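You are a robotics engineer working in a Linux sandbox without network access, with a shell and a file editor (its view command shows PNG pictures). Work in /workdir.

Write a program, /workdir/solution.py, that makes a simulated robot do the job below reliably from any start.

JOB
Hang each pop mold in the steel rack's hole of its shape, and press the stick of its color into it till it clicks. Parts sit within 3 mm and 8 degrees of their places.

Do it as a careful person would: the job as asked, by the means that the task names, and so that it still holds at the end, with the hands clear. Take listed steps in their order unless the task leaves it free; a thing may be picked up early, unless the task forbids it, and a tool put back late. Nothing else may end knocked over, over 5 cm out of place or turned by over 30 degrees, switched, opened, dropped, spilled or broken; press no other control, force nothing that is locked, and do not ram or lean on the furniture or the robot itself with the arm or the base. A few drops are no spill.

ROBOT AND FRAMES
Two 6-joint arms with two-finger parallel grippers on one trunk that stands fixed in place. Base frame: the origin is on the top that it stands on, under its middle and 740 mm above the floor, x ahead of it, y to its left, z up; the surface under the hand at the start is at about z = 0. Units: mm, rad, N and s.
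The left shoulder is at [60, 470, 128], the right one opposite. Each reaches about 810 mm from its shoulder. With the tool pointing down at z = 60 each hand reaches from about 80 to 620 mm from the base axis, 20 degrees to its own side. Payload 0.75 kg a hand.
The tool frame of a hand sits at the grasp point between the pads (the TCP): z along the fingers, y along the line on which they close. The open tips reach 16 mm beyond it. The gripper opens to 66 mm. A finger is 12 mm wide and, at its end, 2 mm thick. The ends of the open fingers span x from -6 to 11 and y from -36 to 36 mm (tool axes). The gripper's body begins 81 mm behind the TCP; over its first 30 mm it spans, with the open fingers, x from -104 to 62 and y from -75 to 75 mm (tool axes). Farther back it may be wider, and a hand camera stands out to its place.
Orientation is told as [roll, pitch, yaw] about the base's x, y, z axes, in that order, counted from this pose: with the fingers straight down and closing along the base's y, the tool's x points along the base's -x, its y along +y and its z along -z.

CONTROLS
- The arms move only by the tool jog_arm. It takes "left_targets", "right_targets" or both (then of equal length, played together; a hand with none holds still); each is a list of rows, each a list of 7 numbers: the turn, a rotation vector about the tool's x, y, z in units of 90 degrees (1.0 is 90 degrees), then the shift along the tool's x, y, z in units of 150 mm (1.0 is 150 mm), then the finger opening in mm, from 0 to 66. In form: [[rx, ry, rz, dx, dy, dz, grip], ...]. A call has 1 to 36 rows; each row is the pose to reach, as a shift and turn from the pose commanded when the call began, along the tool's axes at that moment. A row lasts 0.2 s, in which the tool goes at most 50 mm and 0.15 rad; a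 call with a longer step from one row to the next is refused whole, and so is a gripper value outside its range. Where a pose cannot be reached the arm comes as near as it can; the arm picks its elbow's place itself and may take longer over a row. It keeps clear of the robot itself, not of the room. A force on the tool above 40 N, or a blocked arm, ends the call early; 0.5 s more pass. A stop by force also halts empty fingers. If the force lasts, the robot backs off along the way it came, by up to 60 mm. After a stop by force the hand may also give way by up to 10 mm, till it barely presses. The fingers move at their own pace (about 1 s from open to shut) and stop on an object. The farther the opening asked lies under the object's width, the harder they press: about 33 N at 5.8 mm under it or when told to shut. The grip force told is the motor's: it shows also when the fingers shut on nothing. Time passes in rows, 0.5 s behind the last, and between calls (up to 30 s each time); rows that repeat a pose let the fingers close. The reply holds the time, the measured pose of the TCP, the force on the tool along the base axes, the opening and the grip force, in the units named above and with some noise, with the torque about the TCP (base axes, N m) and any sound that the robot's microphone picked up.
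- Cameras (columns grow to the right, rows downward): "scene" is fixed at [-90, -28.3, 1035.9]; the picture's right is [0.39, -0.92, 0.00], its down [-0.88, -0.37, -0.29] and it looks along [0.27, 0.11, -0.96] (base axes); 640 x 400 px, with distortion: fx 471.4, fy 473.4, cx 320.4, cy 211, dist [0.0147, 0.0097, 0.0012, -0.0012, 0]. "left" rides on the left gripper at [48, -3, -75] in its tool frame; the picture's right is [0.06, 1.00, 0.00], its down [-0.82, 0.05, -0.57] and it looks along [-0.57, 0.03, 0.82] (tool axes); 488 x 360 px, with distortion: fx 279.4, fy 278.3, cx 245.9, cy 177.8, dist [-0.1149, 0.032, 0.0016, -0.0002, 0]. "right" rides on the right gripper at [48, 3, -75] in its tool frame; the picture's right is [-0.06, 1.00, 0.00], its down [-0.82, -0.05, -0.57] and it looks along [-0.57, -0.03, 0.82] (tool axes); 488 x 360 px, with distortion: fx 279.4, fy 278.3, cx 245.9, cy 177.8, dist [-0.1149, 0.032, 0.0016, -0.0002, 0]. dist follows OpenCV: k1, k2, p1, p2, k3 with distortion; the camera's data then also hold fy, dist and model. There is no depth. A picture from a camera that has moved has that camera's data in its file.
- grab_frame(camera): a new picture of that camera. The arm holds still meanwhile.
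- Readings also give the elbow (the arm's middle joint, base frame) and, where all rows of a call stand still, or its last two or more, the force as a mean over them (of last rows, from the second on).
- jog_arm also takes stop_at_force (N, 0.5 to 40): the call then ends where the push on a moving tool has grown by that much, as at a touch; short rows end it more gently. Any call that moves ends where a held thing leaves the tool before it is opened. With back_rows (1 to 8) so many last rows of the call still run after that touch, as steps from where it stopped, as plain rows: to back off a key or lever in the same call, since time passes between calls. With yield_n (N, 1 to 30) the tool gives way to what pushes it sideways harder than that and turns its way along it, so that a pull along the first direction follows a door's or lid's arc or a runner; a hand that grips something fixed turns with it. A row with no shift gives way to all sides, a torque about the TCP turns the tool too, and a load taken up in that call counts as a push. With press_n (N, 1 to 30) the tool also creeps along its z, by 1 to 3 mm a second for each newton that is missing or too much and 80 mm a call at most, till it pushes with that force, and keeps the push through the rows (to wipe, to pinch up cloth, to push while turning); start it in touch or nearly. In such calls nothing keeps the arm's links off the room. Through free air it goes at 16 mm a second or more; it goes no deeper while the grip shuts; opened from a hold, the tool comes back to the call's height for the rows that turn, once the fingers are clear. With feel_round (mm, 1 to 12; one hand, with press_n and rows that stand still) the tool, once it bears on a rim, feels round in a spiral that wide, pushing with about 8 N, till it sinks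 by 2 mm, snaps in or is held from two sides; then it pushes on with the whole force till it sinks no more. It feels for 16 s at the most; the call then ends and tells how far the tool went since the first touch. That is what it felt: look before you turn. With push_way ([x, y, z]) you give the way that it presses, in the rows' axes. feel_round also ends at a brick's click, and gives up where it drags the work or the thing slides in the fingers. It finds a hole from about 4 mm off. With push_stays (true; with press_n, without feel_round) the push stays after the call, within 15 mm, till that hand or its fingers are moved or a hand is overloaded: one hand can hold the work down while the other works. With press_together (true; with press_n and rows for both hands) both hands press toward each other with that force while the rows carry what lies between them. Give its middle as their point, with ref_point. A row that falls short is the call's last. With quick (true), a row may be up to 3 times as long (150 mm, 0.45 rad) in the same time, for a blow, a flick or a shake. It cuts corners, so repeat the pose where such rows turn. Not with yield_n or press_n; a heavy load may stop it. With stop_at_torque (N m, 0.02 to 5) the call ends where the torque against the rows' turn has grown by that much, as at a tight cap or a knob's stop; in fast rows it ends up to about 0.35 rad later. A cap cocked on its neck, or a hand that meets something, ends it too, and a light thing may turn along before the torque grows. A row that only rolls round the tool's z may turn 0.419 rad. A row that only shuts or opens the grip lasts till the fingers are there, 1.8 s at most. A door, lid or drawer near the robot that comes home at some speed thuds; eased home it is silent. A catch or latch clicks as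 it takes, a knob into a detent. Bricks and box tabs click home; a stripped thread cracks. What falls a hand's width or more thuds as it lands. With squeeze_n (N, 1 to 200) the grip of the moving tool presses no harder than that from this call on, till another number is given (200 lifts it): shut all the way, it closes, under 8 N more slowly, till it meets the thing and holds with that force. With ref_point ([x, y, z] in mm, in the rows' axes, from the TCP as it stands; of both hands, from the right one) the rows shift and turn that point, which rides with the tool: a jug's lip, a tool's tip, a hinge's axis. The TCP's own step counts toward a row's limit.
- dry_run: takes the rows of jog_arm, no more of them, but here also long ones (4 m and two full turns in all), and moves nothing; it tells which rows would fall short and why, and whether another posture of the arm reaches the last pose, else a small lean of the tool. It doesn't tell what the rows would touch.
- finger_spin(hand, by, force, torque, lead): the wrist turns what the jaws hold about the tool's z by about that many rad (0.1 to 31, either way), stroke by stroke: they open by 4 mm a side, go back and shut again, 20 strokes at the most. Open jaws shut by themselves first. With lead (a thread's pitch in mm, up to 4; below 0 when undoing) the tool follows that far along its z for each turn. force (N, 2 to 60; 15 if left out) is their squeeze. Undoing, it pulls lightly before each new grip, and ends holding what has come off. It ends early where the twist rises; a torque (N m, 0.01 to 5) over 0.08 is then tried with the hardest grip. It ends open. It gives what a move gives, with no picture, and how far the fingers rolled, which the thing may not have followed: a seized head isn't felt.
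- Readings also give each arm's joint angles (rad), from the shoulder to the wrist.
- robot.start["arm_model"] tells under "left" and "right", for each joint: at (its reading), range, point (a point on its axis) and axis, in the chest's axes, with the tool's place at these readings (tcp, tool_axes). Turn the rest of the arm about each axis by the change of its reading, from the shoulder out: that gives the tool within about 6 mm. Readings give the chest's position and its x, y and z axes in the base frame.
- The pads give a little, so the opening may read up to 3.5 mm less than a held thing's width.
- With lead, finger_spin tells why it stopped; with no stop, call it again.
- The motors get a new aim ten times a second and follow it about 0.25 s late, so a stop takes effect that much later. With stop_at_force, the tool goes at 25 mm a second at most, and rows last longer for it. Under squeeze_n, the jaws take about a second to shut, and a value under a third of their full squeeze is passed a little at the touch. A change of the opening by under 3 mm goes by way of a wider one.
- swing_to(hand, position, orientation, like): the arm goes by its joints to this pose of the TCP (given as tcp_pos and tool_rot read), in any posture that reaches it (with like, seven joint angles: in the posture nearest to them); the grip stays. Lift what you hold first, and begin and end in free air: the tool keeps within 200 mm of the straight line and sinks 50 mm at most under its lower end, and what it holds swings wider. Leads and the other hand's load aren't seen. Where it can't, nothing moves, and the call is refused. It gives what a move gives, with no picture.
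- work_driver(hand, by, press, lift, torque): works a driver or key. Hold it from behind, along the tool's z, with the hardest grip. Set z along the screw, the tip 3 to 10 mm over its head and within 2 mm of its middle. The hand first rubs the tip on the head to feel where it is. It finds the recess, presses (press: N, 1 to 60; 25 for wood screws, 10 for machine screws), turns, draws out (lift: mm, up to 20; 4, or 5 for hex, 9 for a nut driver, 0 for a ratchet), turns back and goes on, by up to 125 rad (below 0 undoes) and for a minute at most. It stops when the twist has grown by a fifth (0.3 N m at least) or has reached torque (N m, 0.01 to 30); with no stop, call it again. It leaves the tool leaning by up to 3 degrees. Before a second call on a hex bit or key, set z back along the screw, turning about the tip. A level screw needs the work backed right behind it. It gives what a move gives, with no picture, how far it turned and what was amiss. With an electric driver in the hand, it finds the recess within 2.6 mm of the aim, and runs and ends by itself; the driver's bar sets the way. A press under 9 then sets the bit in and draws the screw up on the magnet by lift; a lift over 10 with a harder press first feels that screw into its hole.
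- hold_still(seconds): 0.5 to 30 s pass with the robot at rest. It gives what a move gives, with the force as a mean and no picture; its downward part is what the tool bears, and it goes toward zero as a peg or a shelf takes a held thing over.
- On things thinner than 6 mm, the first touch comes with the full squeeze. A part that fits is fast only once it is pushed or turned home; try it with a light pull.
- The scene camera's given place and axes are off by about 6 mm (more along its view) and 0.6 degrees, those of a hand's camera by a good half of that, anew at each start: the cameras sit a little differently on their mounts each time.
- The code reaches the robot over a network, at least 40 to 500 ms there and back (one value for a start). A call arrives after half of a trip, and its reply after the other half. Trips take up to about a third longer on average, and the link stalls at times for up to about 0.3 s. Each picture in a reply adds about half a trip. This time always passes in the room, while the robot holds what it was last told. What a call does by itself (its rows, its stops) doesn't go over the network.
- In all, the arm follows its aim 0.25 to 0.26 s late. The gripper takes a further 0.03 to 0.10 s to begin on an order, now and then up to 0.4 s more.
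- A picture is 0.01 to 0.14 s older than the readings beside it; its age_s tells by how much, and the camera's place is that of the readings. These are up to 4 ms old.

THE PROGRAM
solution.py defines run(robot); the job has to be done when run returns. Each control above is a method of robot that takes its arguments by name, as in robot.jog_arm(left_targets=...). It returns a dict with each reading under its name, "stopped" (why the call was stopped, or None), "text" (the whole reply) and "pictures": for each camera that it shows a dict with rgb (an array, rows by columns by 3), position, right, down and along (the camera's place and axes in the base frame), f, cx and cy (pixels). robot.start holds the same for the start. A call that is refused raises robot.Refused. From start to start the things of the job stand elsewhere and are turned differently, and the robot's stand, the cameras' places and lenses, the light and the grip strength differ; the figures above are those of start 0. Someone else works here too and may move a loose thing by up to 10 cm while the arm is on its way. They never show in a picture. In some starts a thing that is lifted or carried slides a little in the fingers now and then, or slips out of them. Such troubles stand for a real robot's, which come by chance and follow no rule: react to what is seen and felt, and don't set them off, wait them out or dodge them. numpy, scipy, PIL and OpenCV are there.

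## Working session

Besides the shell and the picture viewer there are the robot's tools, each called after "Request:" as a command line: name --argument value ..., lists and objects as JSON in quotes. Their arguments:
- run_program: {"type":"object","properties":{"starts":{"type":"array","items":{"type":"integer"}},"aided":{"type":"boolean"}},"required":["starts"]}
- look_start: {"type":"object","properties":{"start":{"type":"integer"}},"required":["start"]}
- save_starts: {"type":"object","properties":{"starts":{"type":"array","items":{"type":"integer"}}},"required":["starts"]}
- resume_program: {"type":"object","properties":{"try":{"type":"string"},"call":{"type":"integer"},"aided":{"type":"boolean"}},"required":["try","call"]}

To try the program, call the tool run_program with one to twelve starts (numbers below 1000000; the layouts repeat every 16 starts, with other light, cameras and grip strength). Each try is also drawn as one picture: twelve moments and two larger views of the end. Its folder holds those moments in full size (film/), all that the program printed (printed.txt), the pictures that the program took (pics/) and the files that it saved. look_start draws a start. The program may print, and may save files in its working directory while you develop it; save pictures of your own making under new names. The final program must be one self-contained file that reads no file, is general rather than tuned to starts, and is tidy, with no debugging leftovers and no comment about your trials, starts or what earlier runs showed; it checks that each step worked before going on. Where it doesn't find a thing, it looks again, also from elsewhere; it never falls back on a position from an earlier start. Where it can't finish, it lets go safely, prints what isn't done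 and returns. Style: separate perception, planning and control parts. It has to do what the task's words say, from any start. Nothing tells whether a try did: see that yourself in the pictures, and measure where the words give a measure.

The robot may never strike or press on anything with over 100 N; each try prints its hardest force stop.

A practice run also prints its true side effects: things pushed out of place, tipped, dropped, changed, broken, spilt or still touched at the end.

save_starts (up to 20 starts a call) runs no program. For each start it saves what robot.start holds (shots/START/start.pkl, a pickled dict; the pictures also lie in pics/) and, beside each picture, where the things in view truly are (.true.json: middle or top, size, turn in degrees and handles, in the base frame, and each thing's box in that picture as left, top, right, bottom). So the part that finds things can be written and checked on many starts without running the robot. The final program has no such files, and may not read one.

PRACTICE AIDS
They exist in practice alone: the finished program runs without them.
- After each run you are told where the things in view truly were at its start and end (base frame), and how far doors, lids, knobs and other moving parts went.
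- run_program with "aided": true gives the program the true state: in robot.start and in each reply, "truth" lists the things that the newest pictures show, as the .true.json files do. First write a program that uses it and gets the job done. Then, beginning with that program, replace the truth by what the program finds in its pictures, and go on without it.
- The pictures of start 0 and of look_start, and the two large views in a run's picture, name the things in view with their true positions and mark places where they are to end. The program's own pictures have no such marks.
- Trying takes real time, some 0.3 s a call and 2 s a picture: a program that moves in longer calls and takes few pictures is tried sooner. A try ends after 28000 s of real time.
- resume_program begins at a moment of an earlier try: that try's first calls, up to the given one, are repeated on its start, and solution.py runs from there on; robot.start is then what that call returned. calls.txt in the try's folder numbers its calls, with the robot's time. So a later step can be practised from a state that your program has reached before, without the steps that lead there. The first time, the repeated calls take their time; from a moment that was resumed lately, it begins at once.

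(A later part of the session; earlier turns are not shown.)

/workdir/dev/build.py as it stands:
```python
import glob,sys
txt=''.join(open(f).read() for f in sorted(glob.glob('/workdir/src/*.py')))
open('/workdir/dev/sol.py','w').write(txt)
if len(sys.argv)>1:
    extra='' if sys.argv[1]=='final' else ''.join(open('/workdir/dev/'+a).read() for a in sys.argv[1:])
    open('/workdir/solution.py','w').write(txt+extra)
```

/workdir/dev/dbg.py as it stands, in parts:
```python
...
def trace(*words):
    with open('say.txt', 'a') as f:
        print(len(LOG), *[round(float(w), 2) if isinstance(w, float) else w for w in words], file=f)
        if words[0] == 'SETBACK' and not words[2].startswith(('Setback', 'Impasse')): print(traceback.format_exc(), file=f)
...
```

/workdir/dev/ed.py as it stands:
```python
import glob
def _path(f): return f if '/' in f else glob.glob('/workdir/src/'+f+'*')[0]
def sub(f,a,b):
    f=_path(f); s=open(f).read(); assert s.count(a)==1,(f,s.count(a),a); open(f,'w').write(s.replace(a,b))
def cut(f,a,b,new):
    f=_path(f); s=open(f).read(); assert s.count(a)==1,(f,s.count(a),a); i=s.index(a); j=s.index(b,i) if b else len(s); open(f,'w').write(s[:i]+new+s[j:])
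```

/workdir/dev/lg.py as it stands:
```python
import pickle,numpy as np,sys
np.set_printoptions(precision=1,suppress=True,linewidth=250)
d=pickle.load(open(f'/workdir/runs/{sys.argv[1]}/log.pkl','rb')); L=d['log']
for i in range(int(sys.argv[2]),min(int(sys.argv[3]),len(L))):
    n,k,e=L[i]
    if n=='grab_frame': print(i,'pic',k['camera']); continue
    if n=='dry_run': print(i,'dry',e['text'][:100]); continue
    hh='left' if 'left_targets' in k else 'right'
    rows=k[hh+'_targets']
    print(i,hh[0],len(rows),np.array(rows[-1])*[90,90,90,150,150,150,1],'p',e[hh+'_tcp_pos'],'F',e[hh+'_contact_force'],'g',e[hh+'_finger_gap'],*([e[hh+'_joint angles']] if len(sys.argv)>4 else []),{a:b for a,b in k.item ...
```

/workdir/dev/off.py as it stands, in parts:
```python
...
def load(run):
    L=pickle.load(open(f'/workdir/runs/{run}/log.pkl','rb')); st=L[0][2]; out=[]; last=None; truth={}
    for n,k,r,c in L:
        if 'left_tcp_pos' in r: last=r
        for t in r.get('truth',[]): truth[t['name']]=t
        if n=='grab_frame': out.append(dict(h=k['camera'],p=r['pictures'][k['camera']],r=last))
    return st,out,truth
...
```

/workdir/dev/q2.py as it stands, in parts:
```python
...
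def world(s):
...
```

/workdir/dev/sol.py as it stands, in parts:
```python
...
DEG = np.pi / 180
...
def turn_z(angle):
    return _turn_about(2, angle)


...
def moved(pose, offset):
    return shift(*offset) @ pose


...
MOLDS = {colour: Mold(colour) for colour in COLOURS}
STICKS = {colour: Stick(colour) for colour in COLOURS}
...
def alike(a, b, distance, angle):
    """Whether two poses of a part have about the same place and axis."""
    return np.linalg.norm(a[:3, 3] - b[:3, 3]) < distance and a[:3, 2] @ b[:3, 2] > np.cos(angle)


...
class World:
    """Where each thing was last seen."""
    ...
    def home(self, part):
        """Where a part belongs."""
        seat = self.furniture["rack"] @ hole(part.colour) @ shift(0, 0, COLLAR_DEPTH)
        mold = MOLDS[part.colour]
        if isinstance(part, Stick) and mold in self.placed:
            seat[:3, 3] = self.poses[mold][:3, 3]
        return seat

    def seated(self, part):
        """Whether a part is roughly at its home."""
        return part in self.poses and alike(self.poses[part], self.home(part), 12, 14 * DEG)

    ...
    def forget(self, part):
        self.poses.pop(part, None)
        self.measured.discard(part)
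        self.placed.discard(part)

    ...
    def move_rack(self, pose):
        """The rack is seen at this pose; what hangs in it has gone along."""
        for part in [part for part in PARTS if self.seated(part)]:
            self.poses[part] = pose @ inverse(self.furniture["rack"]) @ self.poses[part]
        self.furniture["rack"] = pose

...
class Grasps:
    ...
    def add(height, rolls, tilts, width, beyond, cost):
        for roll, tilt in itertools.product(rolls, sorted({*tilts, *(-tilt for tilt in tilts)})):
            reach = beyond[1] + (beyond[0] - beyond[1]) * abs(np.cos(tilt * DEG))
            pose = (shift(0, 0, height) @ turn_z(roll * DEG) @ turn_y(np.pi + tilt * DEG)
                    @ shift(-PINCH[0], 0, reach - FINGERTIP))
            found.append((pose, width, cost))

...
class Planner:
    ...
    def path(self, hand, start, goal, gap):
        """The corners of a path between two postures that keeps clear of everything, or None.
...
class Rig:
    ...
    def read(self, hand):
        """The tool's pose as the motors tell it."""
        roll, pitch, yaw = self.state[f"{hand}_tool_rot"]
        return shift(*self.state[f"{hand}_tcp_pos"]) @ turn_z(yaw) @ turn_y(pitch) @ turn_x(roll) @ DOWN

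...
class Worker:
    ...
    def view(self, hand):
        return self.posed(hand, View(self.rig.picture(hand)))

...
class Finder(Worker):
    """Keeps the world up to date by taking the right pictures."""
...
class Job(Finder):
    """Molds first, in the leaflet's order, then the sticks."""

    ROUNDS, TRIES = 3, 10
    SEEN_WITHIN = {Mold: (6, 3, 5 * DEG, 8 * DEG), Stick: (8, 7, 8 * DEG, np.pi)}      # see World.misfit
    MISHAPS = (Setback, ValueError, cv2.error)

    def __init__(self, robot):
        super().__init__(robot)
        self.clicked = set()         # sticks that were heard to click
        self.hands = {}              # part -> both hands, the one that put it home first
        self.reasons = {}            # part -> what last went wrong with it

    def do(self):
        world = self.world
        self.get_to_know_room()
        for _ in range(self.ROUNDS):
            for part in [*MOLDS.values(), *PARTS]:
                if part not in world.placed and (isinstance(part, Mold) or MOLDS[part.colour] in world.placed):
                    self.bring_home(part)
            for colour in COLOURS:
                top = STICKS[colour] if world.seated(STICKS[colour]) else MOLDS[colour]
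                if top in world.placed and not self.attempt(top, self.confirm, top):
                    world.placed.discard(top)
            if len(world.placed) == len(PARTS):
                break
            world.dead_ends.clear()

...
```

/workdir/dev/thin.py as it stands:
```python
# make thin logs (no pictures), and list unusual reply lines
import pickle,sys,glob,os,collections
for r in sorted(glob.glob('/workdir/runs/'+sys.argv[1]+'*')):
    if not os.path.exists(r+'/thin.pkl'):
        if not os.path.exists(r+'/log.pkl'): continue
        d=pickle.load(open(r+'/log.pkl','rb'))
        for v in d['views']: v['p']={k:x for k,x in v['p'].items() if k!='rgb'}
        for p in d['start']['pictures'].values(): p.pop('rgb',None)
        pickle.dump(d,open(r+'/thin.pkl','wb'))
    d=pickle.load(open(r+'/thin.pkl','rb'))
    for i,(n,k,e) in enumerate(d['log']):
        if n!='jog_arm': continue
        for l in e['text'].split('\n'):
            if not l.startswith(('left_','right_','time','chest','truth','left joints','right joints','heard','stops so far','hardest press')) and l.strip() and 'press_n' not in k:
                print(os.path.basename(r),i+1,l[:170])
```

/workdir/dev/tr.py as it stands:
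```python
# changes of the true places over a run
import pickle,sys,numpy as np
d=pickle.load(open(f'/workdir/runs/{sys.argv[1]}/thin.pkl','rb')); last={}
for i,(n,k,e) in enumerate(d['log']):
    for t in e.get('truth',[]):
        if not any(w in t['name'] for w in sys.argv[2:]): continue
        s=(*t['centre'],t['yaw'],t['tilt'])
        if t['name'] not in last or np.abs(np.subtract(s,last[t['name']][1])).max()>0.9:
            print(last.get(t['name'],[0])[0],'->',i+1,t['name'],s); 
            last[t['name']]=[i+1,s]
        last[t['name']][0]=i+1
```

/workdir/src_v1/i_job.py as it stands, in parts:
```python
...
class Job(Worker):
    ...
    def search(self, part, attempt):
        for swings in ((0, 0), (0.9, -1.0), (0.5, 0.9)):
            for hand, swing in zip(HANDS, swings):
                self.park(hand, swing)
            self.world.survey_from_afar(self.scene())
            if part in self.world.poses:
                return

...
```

Request:
run_program --starts '[57,44,49,52,53,54,55,58,34,35,40,45]' --aided true

```text
start 57: the program ran to its end; ended at 1248 s after 729 calls; force stops 0; side effects: none; picture: runs/015_start57/film.png
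truly, at the start (base frame, mm): steel mold rack middle [239.0, -45.0, 36.0], turned 11.0 degrees; red pop mold middle [25.0, 290.0, 41.0], turned 102.0 degrees; yellow pop mold middle [31.0, 213.0, 41.0], turned -101.0 degrees; green pop mold middle [443.0, 240.0, 41.0], turned 154.0 degrees; purple pop mold middle [288.0, 302.0, 41.0], turned -54.0 degrees; orange pop mold middle [394.0, 108.0, 41.0], turned -60.0 degrees; red pop stick middle [151.0, -213.0, 56.0], turned 41.0 degrees; yellow pop stick middle [392.0, -317.0, 27.0], turned -6.0 degrees; green pop stick middle [203.0, -404.0, 23.0], turned -34.0 degrees; purple pop stick middle [114.0, -254.0, 27.0], turned -92.0 degrees; orange pop stick middle [487.0, -177.0, 27.0], turned 92.0 degrees; ice pop leaflet middle [641.0, -85.0, 133.0], turned -86.0 degrees; drying block middle [219.0, -241.0, 26.0], turned -90.0 degrees
truly, at the end (base frame, mm): steel mold rack middle [239.0, -45.0, 36.0], turned 11.0 degrees; red pop mold middle [176.0, -56.0, 49.0], turned -124.0 degrees; yellow pop mold middle [366.0, -21.0, 49.0], turned 101.0 degrees; green pop mold middle [302.0, -33.0, 49.0], turned -169.0 degrees; purple pop mold middle [114.0, -69.0, 49.0], turned -109.0 degrees; orange pop mold middle [239.0, -45.0, 49.0], turned -51.0 degrees; red pop stick middle [176.0, -56.0, 88.0], turned 12.0 degrees; yellow pop stick middle [366.0, -21.0, 88.0], turned 11.0 degrees; green pop stick middle [302.0, -33.0, 88.0], turned -171.0 degrees; purple pop stick middle [114.0, -69.0, 88.0], turned 11.0 degrees; orange pop stick middle [239.0, -45.0, 88.0], turned 12.0 degrees; drying block middle [219.0, -241.0, 26.0], turned -90.0 degrees

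start 44: the program ran to its end; ended at 1177 s after 645 calls; force stops 0; side effects: none; picture: runs/015_start44/film.png
truly, at the start (base frame, mm): steel mold rack middle [291.0, 55.0, 36.0], turned 179.0 degrees; red pop mold middle [176.0, 307.0, 41.0], turned -46.0 degrees; yellow pop mold middle [263.0, 173.0, 41.0], turned 47.0 degrees; green pop mold middle [306.0, 471.0, 41.0], turned 125.0 degrees; purple pop mold middle [317.0, 256.0, 41.0], turned -93.0 degrees; orange pop mold middle [208.0, 382.0, 21.0], turned -96.0 degrees; red pop stick middle [65.0, -273.0, 56.0], turned -25.0 degrees; yellow pop stick middle [343.0, -147.0, 27.0], turned 42.0 degrees; green pop stick middle [44.0, -121.0, 27.0], turned -57.0 degrees; purple pop stick middle [386.0, -271.0, 27.0], turned 76.0 degrees; orange pop stick middle [373.0, -202.0, 27.0], turned -55.0 degrees; drying block middle [136.0, -254.0, 26.0], turned -101.0 degrees; ice pop leaflet middle [617.0, 89.0, 133.0], turned -81.0 degrees
truly, at the end (base frame, mm): steel mold rack middle [291.0, 55.0, 36.0], turned 179.0 degrees; red pop mold middle [355.0, 55.0, 49.0], turned -30.0 degrees; yellow pop mold middle [164.0, 58.0, 49.0], turned 89.0 degrees; green pop mold middle [226.0, 57.0, 49.0], turned -1.0 degrees; purple pop mold middle [419.0, 52.0, 49.0], turned -61.0 degrees; orange pop mold middle [291.0, 55.0, 49.0], turned -122.0 degrees; red pop stick middle [355.0, 55.0, 88.0], turned 0.0 degrees; yellow pop stick middle [164.0, 58.0, 88.0], turned 179.0 degrees; green pop stick middle [226.0, 57.0, 88.0], turned -180.0 degrees; purple pop stick middle [419.0, 52.0, 88.0], turned 179.0 degrees; orange pop stick middle [291.0, 55.0, 88.0], turned -1.0 degrees; drying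 block middle [136.0, -254.0, 26.0], turned -101.0 degrees

start 49: the program ran to its end; ended at 1346 s after 648 calls; force stops 0; side effects: none; picture: runs/015_start49/film.png
truly, at the start (base frame, mm): steel mold rack middle [236.0, 15.0, 36.0], turned 85.0 degrees; red pop mold middle [242.0, 256.0, 41.0], turned 69.0 degrees; yellow pop mold middle [261.0, 345.0, 41.0], turned 15.0 degrees; green pop mold middle [379.0, 66.0, 41.0], turned 56.0 degrees; purple pop mold middle [36.0, 290.0, 41.0], turned 43.0 degrees; orange pop mold middle [382.0, 281.0, 41.0], turned 109.0 degrees; red pop stick middle [150.0, -159.0, 27.0], turned 44.0 degrees; yellow pop stick middle [425.0, 2.0, 27.0], turned 169.0 degrees; green pop stick middle [515.0, -302.0, 27.0], turned 9.0 degrees; purple pop stick middle [414.0, -248.0, 27.0], turned 18.0 degrees; orange pop stick middle [137.0, -258.0, 57.0], turned 62.0 degrees; ice pop leaflet middle [606.0, 131.0, 133.0], turned -82.0 degrees; drying block middle [201.0, -298.0, 26.0], turned -90.0 degrees
truly, at the end (base frame, mm): steel mold rack middle [303.0, 40.0, 36.0], turned 77.0 degrees; red pop mold middle [289.0, -22.0, 49.0], turned -99.0 degrees; yellow pop mold middle [333.0, 164.0, 49.0], turned -14.0 degrees; green pop mold middle [318.0, 101.0, 49.0], turned -104.0 degrees; purple pop mold middle [274.0, -84.0, 49.0], turned -43.0 degrees; orange pop mold middle [303.0, 41.0, 49.0], turned 138.0 degrees; red pop stick middle [289.0, -22.0, 88.0], turned 77.0 degrees; yellow pop stick middle [333.0, 164.0, 88.0], turned 77.0 degrees; green pop stick middle [318.0, 101.0, 88.0], turned 76.0 degrees; purple pop stick middle [274.0, -84.0, 88.0], turned -103.0 degrees; orange pop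 stick middle [303.0, 41.0, 88.0], turned 75.0 degrees; drying block middle [201.0, -298.0, 26.0], turned -90.0 degrees
Not done: the red stick was not seen in its place (the red stick has clicked, but was not seen in its place).

start 52: the program ran to its end; ended at 1030 s after 567 calls; force stops 0; side effects: none; picture: runs/015_start52/film.png
truly, at the start (base frame, mm): steel mold rack middle [169.0, 115.0, 36.0], turned -103.0 degrees; red pop mold middle [318.0, 422.0, 41.0], turned 109.0 degrees; yellow pop mold middle [141.0, 580.0, 41.0], turned -154.0 degrees; green pop mold middle [420.0, 142.0, 41.0], turned 128.0 degrees; purple pop mold middle [310.0, 188.0, 41.0], turned -11.0 degrees; orange pop mold middle [165.0, 366.0, 41.0], turned 107.0 degrees; red pop stick middle [496.0, -302.0, 27.0], turned 28.0 degrees; yellow pop stick middle [446.0, -125.0, 27.0], turned 27.0 degrees; green pop stick middle [103.0, -237.0, 27.0], turned 148.0 degrees; purple pop stick middle [365.0, -344.0, 27.0], turned -73.0 degrees; orange pop stick middle [296.0, -252.0, 57.0], turned 113.0 degrees; ice pop leaflet middle [611.0, 193.0, 133.0], turned -102.0 degrees; drying block middle [260.0, -189.0, 26.0], turned -84.0 degrees
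truly, at the end (base frame, mm): steel mold rack middle [169.0, 115.0, 36.0], turned -103.0 degrees; yellow pop mold middle [141.0, -9.0, 49.0], turned 76.0 degrees; green pop mold middle [154.0, 52.0, 49.0], turned 77.0 degrees; orange pop mold middle [168.0, 116.0, 49.0], turned 77.0 degrees; red pop stick middle [183.0, 177.0, 88.0], turned -103.0 degrees; yellow pop stick middle [141.0, -9.0, 88.0], turned -103.0 degrees; green pop stick middle [154.0, 52.0, 88.0], turned 77.0 degrees; purple pop stick middle [197.0, 239.0, 88.0], turned 78.0 degrees; orange pop stick middle [168.0, 116.0, 88.0], turned 78.0 degrees; drying block middle [260.0, -189.0, 26.0], turned -84.0 degrees

start 53: the program ran to its end; ended at 1447 s after 668 calls; force stops 0; side effects: none; picture: runs/015_start53/film.png
truly, at the start (base frame, mm): steel mold rack middle [235.0, 28.0, 36.0], turned -86.0 degrees; red pop mold middle [93.0, -16.0, 41.0], turned -52.0 degrees; yellow pop mold middle [198.0, 319.0, 41.0], turned -101.0 degrees; green pop mold middle [223.0, 444.0, 41.0], turned -178.0 degrees; purple pop mold middle [71.0, 132.0, 41.0], turned 160.0 degrees; orange pop mold middle [365.0, 332.0, 41.0], turned -66.0 degrees; red pop stick middle [404.0, -381.0, 27.0], turned 175.0 degrees; yellow pop stick middle [420.0, -593.0, 27.0], turned -101.0 degrees; green pop stick middle [350.0, -106.0, 27.0], turned -129.0 degrees; purple pop stick middle [204.0, -389.0, 57.0], turned 99.0 degrees; orange pop stick middle [-19.0, -88.0, 27.0], turned 67.0 degrees; ice pop leaflet middle [544.0, 30.0, 133.0], turned -83.0 degrees; drying block middle [251.0, -338.0, 26.0], turned -70.0 degrees
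truly, at the end (base frame, mm): steel mold rack middle [235.0, 28.0, 36.0], turned -86.0 degrees; red pop mold middle [230.0, 91.0, 49.0], turned -67.0 degrees; yellow pop mold middle [242.0, -101.0, 49.0], turned -87.0 degrees; green pop mold middle [239.0, -36.0, 49.0], turned -86.0 degrees; purple pop mold middle [226.0, 157.0, 49.0], turned 154.0 degrees; orange pop mold middle [234.0, 29.0, 49.0], turned -86.0 degrees; red pop stick middle [230.0, 91.0, 88.0], turned 95.0 degrees; yellow pop stick middle [242.0, -101.0, 88.0], turned 94.0 degrees; green pop stick middle [239.0, -36.0, 88.0], turned -83.0 degrees; purple pop stick middle [226.0, 157.0, 88.0], turned -87.0 degrees; orange pop stick middle [234.0, 29.0, 88.0], turned -86.0 degrees; drying block middle [251.0, -338.0, 26.0], turned -70.0 degrees

start 54: the program ran to its end; ended at 1365 s after 670 calls; force stops 0; side effects: none; picture: runs/015_start54/film.png
truly, at the start (base frame, mm): steel mold rack middle [302.0, -88.0, 36.0], turned -99.0 degrees; red pop mold middle [121.0, 174.0, 41.0], turned -88.0 degrees; yellow pop mold middle [270.0, 172.0, 41.0], turned -115.0 degrees; green pop mold middle [356.0, 161.0, 41.0], turned 131.0 degrees; purple pop mold middle [160.0, -97.0, 41.0], turned 68.0 degrees; orange pop mold middle [227.0, 326.0, 41.0], turned -70.0 degrees; red pop stick middle [485.0, -473.0, 27.0], turned -106.0 degrees; yellow pop stick middle [284.0, -648.0, 27.0], turned -13.0 degrees; green pop stick middle [108.0, -95.0, 27.0], turned -28.0 degrees; purple pop stick middle [105.0, -245.0, 27.0], turned -13.0 degrees; orange pop stick middle [294.0, -443.0, 57.0], turned -86.0 degrees; drying block middle [262.0, -446.0, 26.0], turned -86.0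 degrees; pop bag carton middle [670.0, 390.0, 85.0], turned -97.0 degrees; ice pop leaflet middle [581.0, -127.0, 133.0], turned -83.0 degrees
truly, at the end (base frame, mm): steel mold rack middle [302.0, -88.0, 36.0], turned -99.0 degrees; red pop mold middle [312.0, -24.0, 49.0], turned -24.0 degrees; yellow pop mold middle [283.0, -214.0, 49.0], turned -99.0 degrees; green pop mold middle [292.0, -151.0, 49.0], turned 81.0 degrees; purple pop mold middle [321.0, 39.0, 49.0], turned 141.0 degrees; orange pop mold middle [303.0, -88.0, 49.0], turned 81.0 degrees; red pop stick middle [312.0, -24.0, 88.0], turned -98.0 degrees; yellow pop stick middle [283.0, -214.0, 88.0], turned 82.0 degrees; green pop stick middle [292.0, -151.0, 88.0], turned 82.0 degrees; purple pop stick middle [321.0, 39.0, 88.0], turned -98.0 degrees; orange pop stick middle [303.0, -88.0, 88.0], turned -96.0 degrees; drying block middle [262.0, -446.0, 26.0], turned -86.0 degrees

start 55: the program ran to its end; ended at 1284 s after 645 calls; force stops 0; side effects: none; picture: runs/015_start55/film.png
truly, at the start (base frame, mm): steel mold rack middle [196.0, 172.0, 36.0], turned -88.0 degrees; red pop mold middle [348.0, 154.0, 41.0], turned -117.0 degrees; yellow pop mold middle [42.0, 204.0, 41.0], turned 104.0 degrees; green pop mold middle [197.0, 461.0, 41.0], turned -169.0 degrees; purple pop mold middle [362.0, 257.0, 41.0], turned -34.0 degrees; orange pop mold middle [341.0, 393.0, 41.0], turned 164.0 degrees; red pop stick middle [151.0, -307.0, 56.0], turned 35.0 degrees; yellow pop stick middle [382.0, 52.0, 27.0], turned 22.0 degrees; green pop stick middle [407.0, 120.0, 23.0], turned -39.0 degrees; purple pop stick middle [24.0, -274.0, 27.0], turned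 136.0 degrees; orange pop stick middle [332.0, -349.0, 27.0], turned 1.0 degrees; ice pop leaflet middle [590.0, 44.0, 133.0], turned -92.0 degrees; drying block middle [195.0, -205.0, 26.0], turned -90.0 degrees
truly, at the end (base frame, mm): steel mold rack middle [196.0, 172.0, 36.0], turned -88.0 degrees; red pop mold middle [194.0, 236.0, 49.0], turned -142.0 degrees; yellow pop mold middle [201.0, 43.0, 49.0], turned 92.0 degrees; green pop mold middle [199.0, 108.0, 49.0], turned 92.0 degrees; purple pop mold middle [192.0, 300.0, 49.0], turned -88.0 degrees; orange pop mold middle [196.0, 173.0, 49.0], turned 152.0 degrees; red pop stick middle [194.0, 236.0, 88.0], turned -88.0 degrees; yellow pop stick middle [201.0, 43.0, 88.0], turned -87.0 degrees; green pop stick middle [199.0, 108.0, 88.0], turned 92.0 degrees; purple pop stick middle [192.0, 300.0, 88.0], turned 94.0 degrees; orange pop stick middle [196.0, 173.0, 88.0], turned -88.0 degrees; drying block middle [195.0, -205.0, 26.0], turned -90.0 degrees; pop bag carton middle [620.0, 590.0, 85.0], turned -97.0 degrees

start 58: the program ran to its end; ended at 1220 s after 621 calls; force stops 0; side effects: none; picture: runs/015_start58/film.png
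truly, at the start (base frame, mm): steel mold rack middle [337.0, -18.0, 36.0], turned -93.0 degrees; red pop mold middle [211.0, -97.0, 41.0], turned -33.0 degrees; yellow pop mold middle [308.0, 208.0, 41.0], turned 63.0 degrees; green pop mold middle [223.0, 57.0, 41.0], turned -141.0 degrees; purple pop mold middle [272.0, 313.0, 41.0], turned -4.0 degrees; orange pop mold middle [448.0, 214.0, 41.0], turned 134.0 degrees; red pop stick middle [112.0, -201.0, 27.0], turned -19.0 degrees; yellow pop stick middle [403.0, -330.0, 23.0], turned -41.0 degrees; green pop stick middle [277.0, -239.0, 57.0], turned -90.0 degrees; purple pop stick middle [388.0, -442.0, 27.0], turned -58.0 degrees; orange pop stick middle [27.0, -233.0, 27.0], turned -48.0 degrees; drying block middle [245.0, -305.0, 26.0], turned -90.0 degrees; ice pop leaflet middle [538.0, -77.0, 133.0], turned -95.0 degrees
truly, at the end (base frame, mm): steel mold rack middle [337.0, -18.0, 36.0], turned -93.0 degrees; red pop mold middle [341.0, 45.0, 49.0], turned 66.0 degrees; yellow pop mold middle [330.0, -145.0, 49.0], turned -3.0 degrees; green pop mold middle [332.0, -81.0, 49.0], turned -94.0 degrees; purple pop mold middle [343.0, 110.0, 49.0], turned 27.0 degrees; orange pop mold middle [337.0, -17.0, 49.0], turned 87.0 degrees; red pop stick middle [341.0, 45.0, 88.0], turned 86.0 degrees; yellow pop stick middle [330.0, -145.0, 88.0], turned -94.0 degrees; green pop stick middle [332.0, -81.0, 88.0], turned -95.0 degrees; purple pop stick middle [343.0, 110.0, 88.0], turned -93.0 degrees; orange pop stick middle [337.0, -17.0, 88.0], turned -93.0 degrees; drying block middle [245.0, -305.0, 26.0], turned -90.0 degrees

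start 34: the program ran to its end; ended at 1405 s after 676 calls; force stops 0; side effects: none; picture: runs/015_start34/film.png
truly, at the start (base frame, mm): steel mold rack middle [244.0, 42.0, 36.0], turned -93.0 degrees; red pop mold middle [354.0, 30.0, 41.0], turned -60.0 degrees; yellow pop mold middle [141.0, 269.0, 41.0], turned -103.0 degrees; green pop mold middle [114.0, 104.0, 41.0], turned 115.0 degrees; purple pop mold middle [282.0, 359.0, 41.0], turned -72.0 degrees; orange pop mold middle [397.0, 191.0, 41.0], turned -180.0 degrees; red pop stick middle [117.0, -218.0, 27.0], turned -67.0 degrees; yellow pop stick middle [262.0, -455.0, 27.0], turned -115.0 degrees; green pop stick middle [411.0, -313.0, 27.0], turned -16.0 degrees; purple pop stick middle [150.0, -169.0, 27.0], turned 81.0 degrees; orange pop stick middle [388.0, -22.0, 27.0], turned 32.0 degrees; drying block middle [250.0, -266.0, 26.0], turned -92.0 degrees; ice pop leaflet middle [629.0, -51.0, 133.0], turned -91.0 degrees
truly, at the end (base frame, mm): steel mold rack middle [244.0, 42.0, 36.0], turned -93.0 degrees; red pop mold middle [247.0, 107.0, 49.0], turned 151.0 degrees; yellow pop mold middle [238.0, -85.0, 49.0], turned 88.0 degrees; green pop mold middle [241.0, -22.0, 49.0], turned -93.0 degrees; purple pop mold middle [251.0, 170.0, 49.0], turned -93.0 degrees; orange pop mold middle [244.0, 42.0, 49.0], turned 148.0 degrees; red pop stick middle [247.0, 107.0, 88.0], turned 87.0 degrees; yellow pop stick middle [238.0, -85.0, 88.0], turned -93.0 degrees; green pop stick middle [241.0, -22.0, 88.0], turned -93.0 degrees; purple pop stick middle [251.0, 170.0, 88.0], turned 87.0 degrees; orange pop stick middle [244.0, 42.0, 88.0], turned -94.0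 degrees; drying block middle [250.0, -266.0, 26.0], turned -92.0 degrees

start 35: the program ran to its end; ended at 1395 s after 759 calls; force stops 0; side effects: none; picture: runs/015_start35/film.png
truly, at the start (base frame, mm): steel mold rack middle [261.0, 98.0, 36.0], turned -85.0 degrees; red pop mold middle [142.0, 159.0, 41.0], turned 88.0 degrees; yellow pop mold middle [368.0, 556.0, 41.0], turned 77.0 degrees; green pop mold middle [245.0, 515.0, 41.0], turned 52.0 degrees; purple pop mold middle [412.0, 218.0, 41.0], turned -35.0 degrees; orange pop mold middle [273.0, 361.0, 41.0], turned -12.0 degrees; red pop stick middle [420.0, -436.0, 27.0], turned -159.0 degrees; yellow pop stick middle [383.0, -123.0, 27.0], turned 5.0 degrees; green pop stick middle [24.0, -256.0, 27.0], turned 77.0 degrees; purple pop stick middle [92.0, 13.0, 27.0], turned 20.0 degrees; orange pop stick middle [339.0, -27.0, 27.0], turned -62.0 degrees; drying block middle [245.0, -205.0, 26.0], turned -90.0 degrees; ice pop leaflet middle [612.0, 191.0, 133.0], turned -101.0 degrees; pop bag carton middle [670.0, 590.0, 85.0], turned -97.0 degrees
truly, at the end (base frame, mm): steel mold rack middle [261.0, 98.0, 36.0], turned -85.0 degrees; yellow pop mold middle [273.0, -29.0, 49.0], turned 5.0 degrees; green pop mold middle [267.0, 35.0, 49.0], turned -85.0 degrees; orange pop mold middle [262.0, 97.0, 49.0], turned -25.0 degrees; red pop stick middle [256.0, 161.0, 88.0], turned -85.0 degrees; yellow pop stick middle [273.0, -29.0, 88.0], turned -85.0 degrees; green pop stick middle [267.0, 35.0, 88.0], turned -85.0 degrees; purple pop stick middle [250.0, 224.0, 88.0], turned 93.0 degrees; orange pop stick middle [262.0, 97.0, 88.0], turned 95.0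 degrees; drying block middle [245.0, -205.0, 26.0], turned -90.0 degrees

start 40: the program ran to its end; ended at 1560 s after 679 calls; force stops 0; side effects: none; picture: runs/015_start40/film.png
truly, at the start (base frame, mm): steel mold rack middle [235.0, 100.0, 36.0], turned -90.0 degrees; red pop mold middle [371.0, 143.0, 41.0], turned -69.0 degrees; yellow pop mold middle [392.0, 317.0, 41.0], turned -94.0 degrees; green pop mold middle [209.0, 348.0, 41.0], turned 125.0 degrees; purple pop mold middle [198.0, 436.0, 41.0], turned -8.0 degrees; orange pop mold middle [226.0, 545.0, 41.0], turned 142.0 degrees; red pop stick middle [102.0, 81.0, 24.0], turned 68.0 degrees; yellow pop stick middle [210.0, -331.0, 27.0], turned -117.0 degrees; green pop stick middle [149.0, 221.0, 27.0], turned -12.0 degrees; purple pop stick middle [97.0, -318.0, 24.0], turned -3.0 degrees; orange pop stick middle [339.0, -203.0, 27.0], turned -32.0 degrees; drying block middle [245.0, -205.0, 26.0], turned -90.0 degrees; pop bag carton middle [670.0, 590.0, 85.0], turned -97.0 degrees
truly, at the end (base frame, mm): steel mold rack middle [235.0, 100.0, 36.0], turned -90.0 degrees; red pop mold middle [235.0, 163.0, 49.0], turned -90.0 degrees; yellow pop mold middle [235.0, -28.0, 49.0], turned -1.0 degrees; green pop mold middle [235.0, 35.0, 49.0], turned 90.0 degrees; purple pop mold middle [236.0, 227.0, 49.0], turned -90.0 degrees; orange pop mold middle [236.0, 99.0, 49.0], turned 91.0 degrees; red pop stick middle [235.0, 163.0, 88.0], turned -90.0 degrees; yellow pop stick middle [235.0, -28.0, 88.0], turned 90.0 degrees; green pop stick middle [235.0, 35.0, 88.0], turned -91.0 degrees; purple pop stick middle [236.0, 227.0, 88.0], turned 86.0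 degrees; orange pop stick middle [236.0, 99.0, 88.0], turned -88.0 degrees; drying block middle [245.0, -205.0, 26.0], turned -90.0 degrees

start 45: the program ran to its end; ended at 1376 s after 766 calls; force stops 0; side effects: none; picture: runs/015_start45/film.png
truly, at the start (base frame, mm): steel mold rack middle [235.0, 100.0, 36.0], turned -90.0 degrees; red pop mold middle [414.0, 365.0, 41.0], turned 69.0 degrees; yellow pop mold middle [135.0, 294.0, 41.0], turned -173.0 degrees; green pop mold middle [37.0, 96.0, 41.0], turned -176.0 degrees; purple pop mold middle [420.0, 253.0, 41.0], turned -21.0 degrees; orange pop mold middle [192.0, 405.0, 41.0], turned 127.0 degrees; red pop stick middle [159.0, -139.0, 27.0], turned -157.0 degrees; green pop stick middle [52.0, -96.0, 27.0], turned 31.0 degrees; purple pop stick middle [327.0, -81.0, 27.0], turned 81.0 degrees; orange pop stick middle [324.0, 0.0, 27.0], turned 133.0 degrees; drying block middle [245.0, -205.0, 26.0], turned -90.0 degrees; ice pop leaflet middle [594.0, 162.0, 133.0], turned -98.0 degrees
truly, at the end (base frame, mm): steel mold rack middle [235.0, 100.0, 36.0], turned -90.0 degrees; red pop mold middle [235.0, 163.0, 49.0], turned 21.0 degrees; yellow pop mold middle [235.0, -29.0, 49.0], turned 0.0 degrees; green pop mold middle [236.0, 36.0, 49.0], turned 90.0 degrees; purple pop mold middle [235.0, 227.0, 49.0], turned -90.0 degrees; orange pop mold middle [235.0, 99.0, 49.0], turned 92.0 degrees; red pop stick middle [235.0, 163.0, 88.0], turned 90.0 degrees; yellow pop stick middle [235.0, -29.0, 88.0], turned 91.0 degrees; green pop stick middle [236.0, 36.0, 88.0], turned 92.0 degrees; purple pop stick middle [235.0, 227.0, 88.0], turned 90.0 degrees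; orange pop stick middle [235.0, 99.0, 88.0], turned -90.0 degrees; drying block middle [245.0, -205.0, 26.0], turned -90.0 degrees
```

```bash
cd /workdir/dev; python3 thin.py 015 2>&1 | tail -20 | cut -c1-200; python3 tr.py 015_start49 rack | head; for r in ../runs/015_*; do echo "== $r $(grep -c SETBACK $r/say.txt)"; grep -E "SETBACK|not seated|not found|refind|lay down" $r/say.txt | cut -c1-150; done
```

```text
015_start35 310 stopped in row 4 (right hand): the held thing left the tool; the commanded pose is now the measured one
015_start55 143 stopped in row 9 (left hand): the held thing left the tool; the commanded pose is now the measured one
015_start55 349 stopped in row 13 (right hand): the held thing left the tool; the commanded pose is now the measured one
015_start55 374 stopped in row 8 (right hand): the held thing left the tool; the commanded pose is now the measured one
0 -> 3 steel mold rack (236.0, 15.0, 36.0, 85.0, 0)
17 -> 20 steel mold rack (303.0, 40.0, 36.0, 77.0, 0)
== ../runs/015_start34 0
== ../runs/015_start35 2
99 not found red mold [140.4 157.2  82. ]
310 SETBACK purple stick Setback('the right arm was stopped: stopped in row 4 (right hand): the held thing left the tool; the commanded pose is now th
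314 SETBACK None Setback('the purple stick is not in the fingers')
== ../runs/015_start40 0
== ../runs/015_start44 1
283 SETBACK purple stick Setback('the purple stick has moved')
== ../runs/015_start45 0
== ../runs/015_start49 2
623 SETBACK red stick Impasse('the red stick has clicked, but was not seen in its place')
635 SETBACK red stick Impasse('the red stick has clicked, but was not seen in its place')
== ../runs/015_start52 0
== ../runs/015_start53 1
53 not found purple mold [ 216.5 -370.3   27.3]
631 SETBACK yellow stick Setback('the yellow stick has slid in the fingers')
== ../runs/015_start54 1
170 SETBACK green mold Setback('the green mold is no longer in front of the fingers')
== ../runs/015_start55 6
57 not found purple mold [356.3 262.4  82. ]
143 SETBACK orange mold Setback('the left arm was stopped: stopped in row 9 (left hand): the held thing left the tool; the commanded pose is now the m
147 SETBACK None Setback('the orange mold is not in the fingers')
330 not found red stick [346.8 114.9  23.8]
349 SETBACK red stick Setback('the right arm was stopped: stopped in row 13 (right hand): the held thing left the tool; the commanded pose is now the 
352 SETBACK None Setback('the red stick is not in the fingers')
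356 not found red stick [ 154.2 -303.3    6. ]
374 SETBACK red stick Setback('the right arm was stopped: stopped in row 8 (right hand): the held thing left the tool; the commanded pose is now the m
378 SETBACK None Setback('the red stick is not in the fingers')
== ../runs/015_start57 1
58 SETBACK purple mold Setback('the purple mold is no longer in front of the fingers')
105 not found red mold [ 144.7 -212.7  134. ]
== ../runs/015_start58 2
269 not found purple stick [314.5 371.1  25.8]
329 SETBACK purple stick Setback('the purple stick has slid in the fingers')
461 SETBACK orange stick Setback('the orange stick has slid in the fingers')
```

```bash
cd /workdir/dev; awk '$1<=66' ../runs/015_start49/say.txt | cut -c1-200; echo ...; grep -n "red" ../runs/015_start49/say.txt | cut -c1-170; awk '$1>=600' ../runs/015_start49/say.txt | cut -c1-170; python3 lg.py 015_start49 14 22 | cut -c1-200
```

```text
6 cal left 219 0.85 [ 1.4 -0.8  1.1  7.7  1.7 -8.3]
9 cal left 183 0.87 [ 1.   0.1 -0.7 -2.9 -0.5  2.4]
11 cal left 208 0.91 [-0.2  0.1 -0.1  0.2  0.  -0.7]
14 cal left 150 0.89 [ 0.2 -0.1  0.1 -0.3  0.8  0.5]
17 cal left 139 0.87 [-0.1 -0.1 -0.  -0.2  0.2  0.3]
20 cal left 76 0.94 [ -0.6   0.3  -8.   31.3 -64.   -0.6]
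24 cal left 161 0.91 [-0.4 -0.  -0.2  0.3  0.2 -1.1]
24 calibrated [307.5  41.   72. ] [-0.   0.1  0.4 -0.7 -1.7 -0.   0.1  0.3  0.   3.6  0.4 -9.2  0.2 -0.3  0.   0.   0.   0.3]
28 cal right 198 0.91 [-0.2 -1.3 -0.6  4.   7.6  1.4]
31 cal right 186 0.94 [-1.1  0.2  0.2 -1.3 -0.5 -2.1]
34 cal right 138 0.92 [-0.7 -0.5  0.  -0.   1.4 -0.3]
37 cal right 154 0.84 [-0.1 -0.2  0.1 -0.1 -0.2 -0.5]
41 cal right 116 0.9 [-0.5 -0.   0.1 -0.7  0.8 -0.5]
44 cal right 114 0.94 [-0.  -0.3  0.1 -0.1 -0.2  0.6]
46 cal right 145 0.91 [ 0.3  0.   0.1  0.3 -0.  -0.4]
46 calibrated [302.8  38.5  72. ] [ -0.5  -0.    0.2   0.4   0.8  -0.7  -0.2   0.    0.1   0.4   0.6 -10.5   0.   -0.   -0.    0.2   0.    0.4]
49 room {'rack': array([302.8,  38.5]), 'block': array([ 198.3, -299. ]), 'leaflet': array([520.7, 107.7])} [ 1.  -7.6  0. ] {'purple mold': (array([ 38.4, 300. ,  82. ]), 0), 'purple stick': (array([
51 found purple mold left [ 37.9 290.6  82.6] 0
53 pick purple mold left slant 28 tilt 28 50.0 to [272.8 -85.9  90. ] 0 True
55   last look [ 0.  -0.1  0.1 -0.6  0.3  0.5]
58     adv 0.25 [ 0.2 -0.6 -0. ] 0.8
59     adv 1.29 [-0.4 -0.4  1.2] 0.85
61   gripped 48.9
63   hold 48.9 [ 0.  -0.   0.1 -0.5  0.   1.3]
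64 put purple mold [272.8 -85.9  90. ] True
...
17:49 room {'rack': array([302.8,  38.5]), 'block': array([ 198.3, -299. ]), 'leaflet': array([520.7, 107.7])} [ 1.  -7.6  0. ] {'purple mold': (array([ 38.4, 300. ,  82.
34:98 found red mold left [243.7 254.8  82.2] 0
35:100 pick red mold left slant 28 tilt 28 50.0 to [288.  -24.   90.1] 0 True
41:111 put red mold [288.  -24.   90.1] True
49:131 seated red mold left [0.4 1.4 0.  2.7]
129:313 found red stick right [ 149.2 -160.1   26. ] 117
130:315 pick red stick right slant 1 tilt 116 11.8 to [ 370.  -315.    25.8] 116 False
136:329 put red stick [ 370.  -285.    25.8] False
141:341 found red stick right [ 370.7 -285.5   25.7] 117
142:343 pick red stick right slant 21 tilt 96 21.6 to [175.  150.   23.9] 63 False
148:356 put red stick [175.  150.   23.9] False
153:377 found red stick left [175.7 149.3  22.8] 62
154:379 pick red stick left slant 42 tilt 20 21.6 to [288.6 -23.7  91.2] 0 True
160:393 put red stick [288.6 -23.7  91.2] True
171:413 seated red stick left [1.5 2.7 0.  1.4]
254:613 seated red stick left [1.5 7.  0.  3.3]
258:623 seated red stick left [3.9 7.8 0.  0.4]
259:623 SETBACK red stick Impasse('the red stick has clicked, but was not seen in its place')
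264:635 seated red stick left [4.4 7.3 0.  3.4]
265:635 SETBACK red stick Impasse('the red stick has clicked, but was not seen in its place')
600   pre-press [ 1.6 -0.2  1.7] [-1.2, 0.5, -0.4]
601 HEARD/STOP snap None
601   press 8 False [ 1.2 -0.3 -1.9] [-3.9, 4.4, 10.9] snap None
602   eased [ 1.1  0.  -1.8] [-2.1, 2.7, 2.5]
607 seated yellow stick left [0.9 0.7 0.  7.5]
610 seated purple stick right [5.2 0.  0.  2.2]
613 seated red stick left [1.5 7.  0.  3.3]
616 seated orange stick right [1.9 0.  0.  6.4]
619 seated green stick left [1.6 5.5 0.  1.7]
621 seated yellow stick left [1.4 4.9 0.  3.6]
623 seated red stick left [3.9 7.8 0.  0.4]
623 SETBACK red stick Impasse('the red stick has clicked, but was not seen in its place')
626 seated purple stick right [5.2 1.9 0.  0.7]
628 seated orange stick right [1.9 0.1 0.  3.1]
631 seated green stick left [1.9 4.1 0.  5.7]
633 seated yellow stick left [3.2 0.8 0.  5.3]
635 seated red stick left [4.4 7.3 0.  3.4]
635 SETBACK red stick Impasse('the red stick has clicked, but was not seen in its place')
639 seated purple stick right [5.2 2.3 3.2 0.4]
641 seated orange stick right [1.9 0.1 0.1 1.3]
644 seated green stick left [5.3 5.1 0.  3. ]
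646 seated yellow stick left [0.8 1.  0.  4.7]
648 real 1455 cpu 94 sim 1345.8 placed 9
14 l 28 [ 29.2 -35.  -96.9 -32.1  15.4  52.8  66. ] p [213.1, -13.6, 160.1] F [0.3, -1.8, -0.7] g 65.9 
15 l 19 [ 25.1  -1.2 -82.4 -12.3  37.3  -2.5  66. ] p [243.1, 6.6, 150.3] F [0.5, -2.2, -0.2] g 65.9 
16 pic left
17 l 28 [-14.4  -3.9 141.5   8.1  11.9   7.1  66. ] p [226.8, 3.8, 146.2] F [-0.1, -2.4, 1.2] g 65.9 
18 l 23 [ -1.3  10.6 113.1  -9.5  -3.   -3.5  66. ] p [224.1, -1.2, 154.6] F [0.6, -1.3, 0.2] g 65.9 
19 pic left
20 l 28 [   6.3    4.3 -140.7   26.5  -41.   -14.    66. ] p [264.9, 31.2, 156.1] F [-0.2, 2.7, -1.7] g 65.9 
21 l 28 [  -6.5    2.6 -140.6   10.4   43.5  -17.8   66. ] p [297.3, 63.7, 164.5] F [1.1, -2.0, -0.7] g 65.9 
```

```bash
cd /workdir/dev; cat dbg.py; ls ../runs/015_start49; du -sh ../runs; df -h /workdir | tail -1; cat ../runs/015_*/say.txt | grep -E "seated .* stick" | grep -v "not seated" | tr -d '[]' | awk '{print $6,$7,$8}' | python3 -c "
import sys,numpy as np
a=np.loadtxt(sys.stdin); print(len(a),np.percentile(a,[50,90,99,100],axis=0))"; cat ../runs/01[45]_*/say.txt | grep -E "seated .* mold" | grep -v "not seated" | tr -d '[]' | awk '{print $6,$7,$8,($3=="red"?0:$9)}' | python3 -c "
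import sys,numpy as np
a=np.loadtxt(sys.stdin); print(len(a),np.percentile(a,[50,90,99,100],axis=0))"
```

```text
# ---- dev only
import pickle, time, traceback
np.set_printoptions(precision=1, suppress=True, linewidth=250)
LOG = []
JOB = []
VIEWS = []
TRUTH = {}
def trace(*words):
    with open('say.txt', 'a') as f:
        print(len(LOG), *[round(float(w), 2) if isinstance(w, float) else w for w in words], file=f)
        if words[0] == 'SETBACK' and not words[2].startswith(('Setback', 'Impasse')): print(traceback.format_exc(), file=f)
class Tap:
    def __init__(s, robot): s.r = robot; s.start = robot.start; s.Refused = robot.Refused
    def __getattr__(s, name):
        def call(**k):
            r = getattr(s.r, name)(**k)
            e = dict(r); pics = e.pop('pictures', None)
            if name != 'grab_frame': e.pop('truth', None)
            for t in r.get('truth', []): TRUTH[t['name']] = t
            LOG.append((name, k, e))
            if r.get('heard') or r.get('stopped'): trace('HEARD/STOP', r.get('heard'), r.get('stopped'))
            if name == 'jog_arm' and 'out of reach' in r['text']: trace('REACH', [l for l in r['text'].split('\n') if 'out of reach' in l])
            if name == 'dry_run' and 'every row' not in r['text']: trace('dry', r['text'][:170])
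            if name == 'grab_frame' and JOB:
                job = JOB[0]; w = job.world; hand = k['camera']; p = pics[hand]
                tool = None if hand == 'scene' else job.tool(hand)
                VIEWS.append(dict(n=len(LOG), hand=hand, p=p, tool=tool, gap=None if tool is None else job.rig.gap(hand),
                      pose=job.scene_error @ View(p).told if tool is None else tool @ job.calibration.seat(hand), furniture=dict(w.furniture),
                      poses={q.name: x for q, x in w.poses.items()}, measured=[q.name for q in w.measured], placed=[q.name for q in w.placed],
                      hold=w.hold and (w.hold.hand, w.hold.part.name, w.hold.grasp, w.hold.width)))
            return r
        return call
_init = Worker.__init__
def _logged_init(self, robot):
    _init(self, robot); JOB.append(self)
Worker.__init__ = _logged_init
_run = run
def run(robot):
    t0 = time.time()
    try:
        _run(Tap(robot))
        robot = JOB[0].rig.picture('scene')
    except Exception:
        trace(traceback.format_exc()); print(traceback.format_exc()[-600:])
    finally:
        c = JOB[0].calibration
        pickle.dump(dict(log=LOG, views=VIEWS, errors=c.errors, seats=c.seats, truth=TRUTH, start={k: v for k, v in JOB[0].rig.robot.start.items()}), open('log.pkl', 'wb'))
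        trace('real', round(time.time() - t0), 'cpu', round(time.process_time()), 'sim', JOB[0].rig.state['time'], 'placed', len(JOB[0].world.placed))
calls.txt
film
film.png
log.pkl
pics
printed.txt
say.txt
solution.py
thin.pkl
5.0G	../runs
/dev/vda        252G  7.2G   74G   9% /
130 [[1.3   1.6   0.   ]
 [4.21  5.51  0.1  ]
 [5.271 7.213 4.833]
 [5.3   7.8   5.6  ]]
120 [[0.6   1.05  0.    0.4  ]
 [1.2   2.    0.    1.6  ]
 [1.6   2.481 0.    2.362]
 [1.7   2.8   1.    4.7  ]]
```

```bash
cd /workdir/dev; python3 - <<'E'
from ed import *
sub('i','SEEN_WITHIN = {Mold: (6, 3, 5 * DEG, 8 * DEG), Stick: (8, 7, 8 * DEG, np.pi)}','SEEN_WITHIN = {Mold: (6, 4, 5 * DEG, 8 * DEG), Stick: (9, 11, 9 * DEG, np.pi)}')
sub('f','alike(self.poses[part], self.home(part), 12, 14 * DEG)','alike(self.poses[part], self.home(part), 15, 14 * DEG)')
sub('i','''                top = STICKS[colour] if world.seated(STICKS[colour]) else MOLDS[colour]
''','''                stick = STICKS[colour]
                top = stick if stick in self.clicked or world.seated(stick) else MOLDS[colour]
''')
E
cat > inj.py <<'E'


# ---- dev only: fault injection, chosen by the start's number
import os, re
def _which():
    m = re.search(r'start(\d+)', os.getcwd() + ' ' + os.path.abspath(globals().get('__file__', '')))
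    if m: return PLAN.get(int(m.group(1)), '')
    return ''
PLAN = {}
exec(open('/workdir/dev/plan.txt').read()) if os.path.exists('/workdir/dev/plan.txt') else None
E
ls ../runs/015_start49/pics | head -3; cat ../runs/015_start49/printed.txt
```

```text
000_left.json
000_left.png
000_right.json
Not done: the red stick was not seen in its place (the red stick has clicked, but was not seen in its place).
```

```bash
cd /workdir/dev; cat > inj.py <<'E'


# ---- dev only: fault injection, chosen by the layout
CASE = ['']
CASES = {(239, -45): 'A', (291, 55): 'B', (236, 15): 'C', (169, 115): 'D', (235, 28): 'E', (302, -88): 'F', (196, 172): 'G', (337, -18): 'H', (244, 42): 'I', (261, 98): 'J'}
FIRED = set()
def _upset(job, tag, dx, dy, turn):
    if CASE[0] == tag and tag not in FIRED:
        FIRED.add(tag); rack = job.world.furniture['rack']
        job.world.move_rack(moved(rack @ turn_z(turn * DEG), (dx, dy, 0))); trace('INJECT', tag, dx, dy, turn)
_sight_home = Finder.sight_home
def _sh(self, part, hand, hover):
    n = len(self.world.placed)
    if n == 3: _upset(self, 'B', -50, 40, -7)
    if n == 6: _upset(self, 'D', 30, 55, 6)
    _sight_home(self, part, hand, hover)
    if n == 0: _upset(self, 'A', 45, -55, 8)
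    if n == 2: _upset(self, 'C', 20, 10, 4)
    if n == 6: _upset(self, 'H', 25, -15, 3)
Finder.sight_home = _sh
_press = Job.press
def _pr(self, place):
    if CASE[0] == 'E' and 'E' not in FIRED and not self.rig.clicked:
        FIRED.add('E'); trace('INJECT E'); return
    _press(self, place)
Job.press = _pr
_release = Job.release
def _rl(self, place):
    _release(self, place)
    if len(self.world.placed) == 1: _upset(self, 'I', 60, 20, 5)
Job.release = _rl
_pick = Job.pick
def _pk(self, part, shunned):
    _pick(self, part, shunned); _upset(self, 'J', -60, 50, 20)
Job.pick = _pk
_afar = World.survey_from_afar
def _af(self, view):
    before = set(self.poses); _afar(self, view)
    if CASE[0] == 'F' and view.size[0] > 600:
        for part in (MOLDS['purple'], STICKS['red']):
            if part not in before: self.forget(part)
World.survey_from_afar = _af
_find_rack = find_rack
def find_rack(view):
    return None if CASE[0] == 'G' and view.size[0] > 600 else _find_rack(view)
_run2 = run
def run(robot):
    for t in robot.start.get('truth', []):
        if 'rack' in t['name']:
            m = t.get('middle') or t.get('top')
            CASE[0] = next((c for (x, y), c in CASES.items() if abs(x - m[0]) < 3 and abs(y - m[1]) < 3), '')
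    trace('CASE', CASE[0]); _run2(robot)
E
python3 build.py dbg.py inj.py; python3 -c "
import pickle; d=pickle.load(open('/workdir/runs/015_start49/thin.pkl','rb')); print([e[2]['truth'][0] for e in d['log'] if e[2].get('truth')][0])"; python3 -c "
import sys; sys.path.insert(0,'/workdir'); import solution"; rm -f ../runs/01[0-3]_*/log.pkl
```

```text
{'name': 'steel mold rack', 'centre': [236.0, 15.0, 36.0], 'size': [340.0, 100.0, 72.0], 'yaw': 85.0, 'tilt': 0, 'foot_top_z': [0.0, 72.0]}
```

```bash
cd /workdir/dev; sed -i "s/m = t.get('middle') or t.get('top')/m = t['centre']/" inj.py; python3 build.py dbg.py inj.py; tail -8 ../solution.py
```

```text
    return None if CASE[0] == 'G' and view.size[0] > 600 else _find_rack(view)
_run2 = run
def run(robot):
    for t in robot.start.get('truth', []):
        if 'rack' in t['name']:
            m = t['centre']
            CASE[0] = next((c for (x, y), c in CASES.items() if abs(x - m[0]) < 3 and abs(y - m[1]) < 3), '')
    trace('CASE', CASE[0]); _run2(robot)
```

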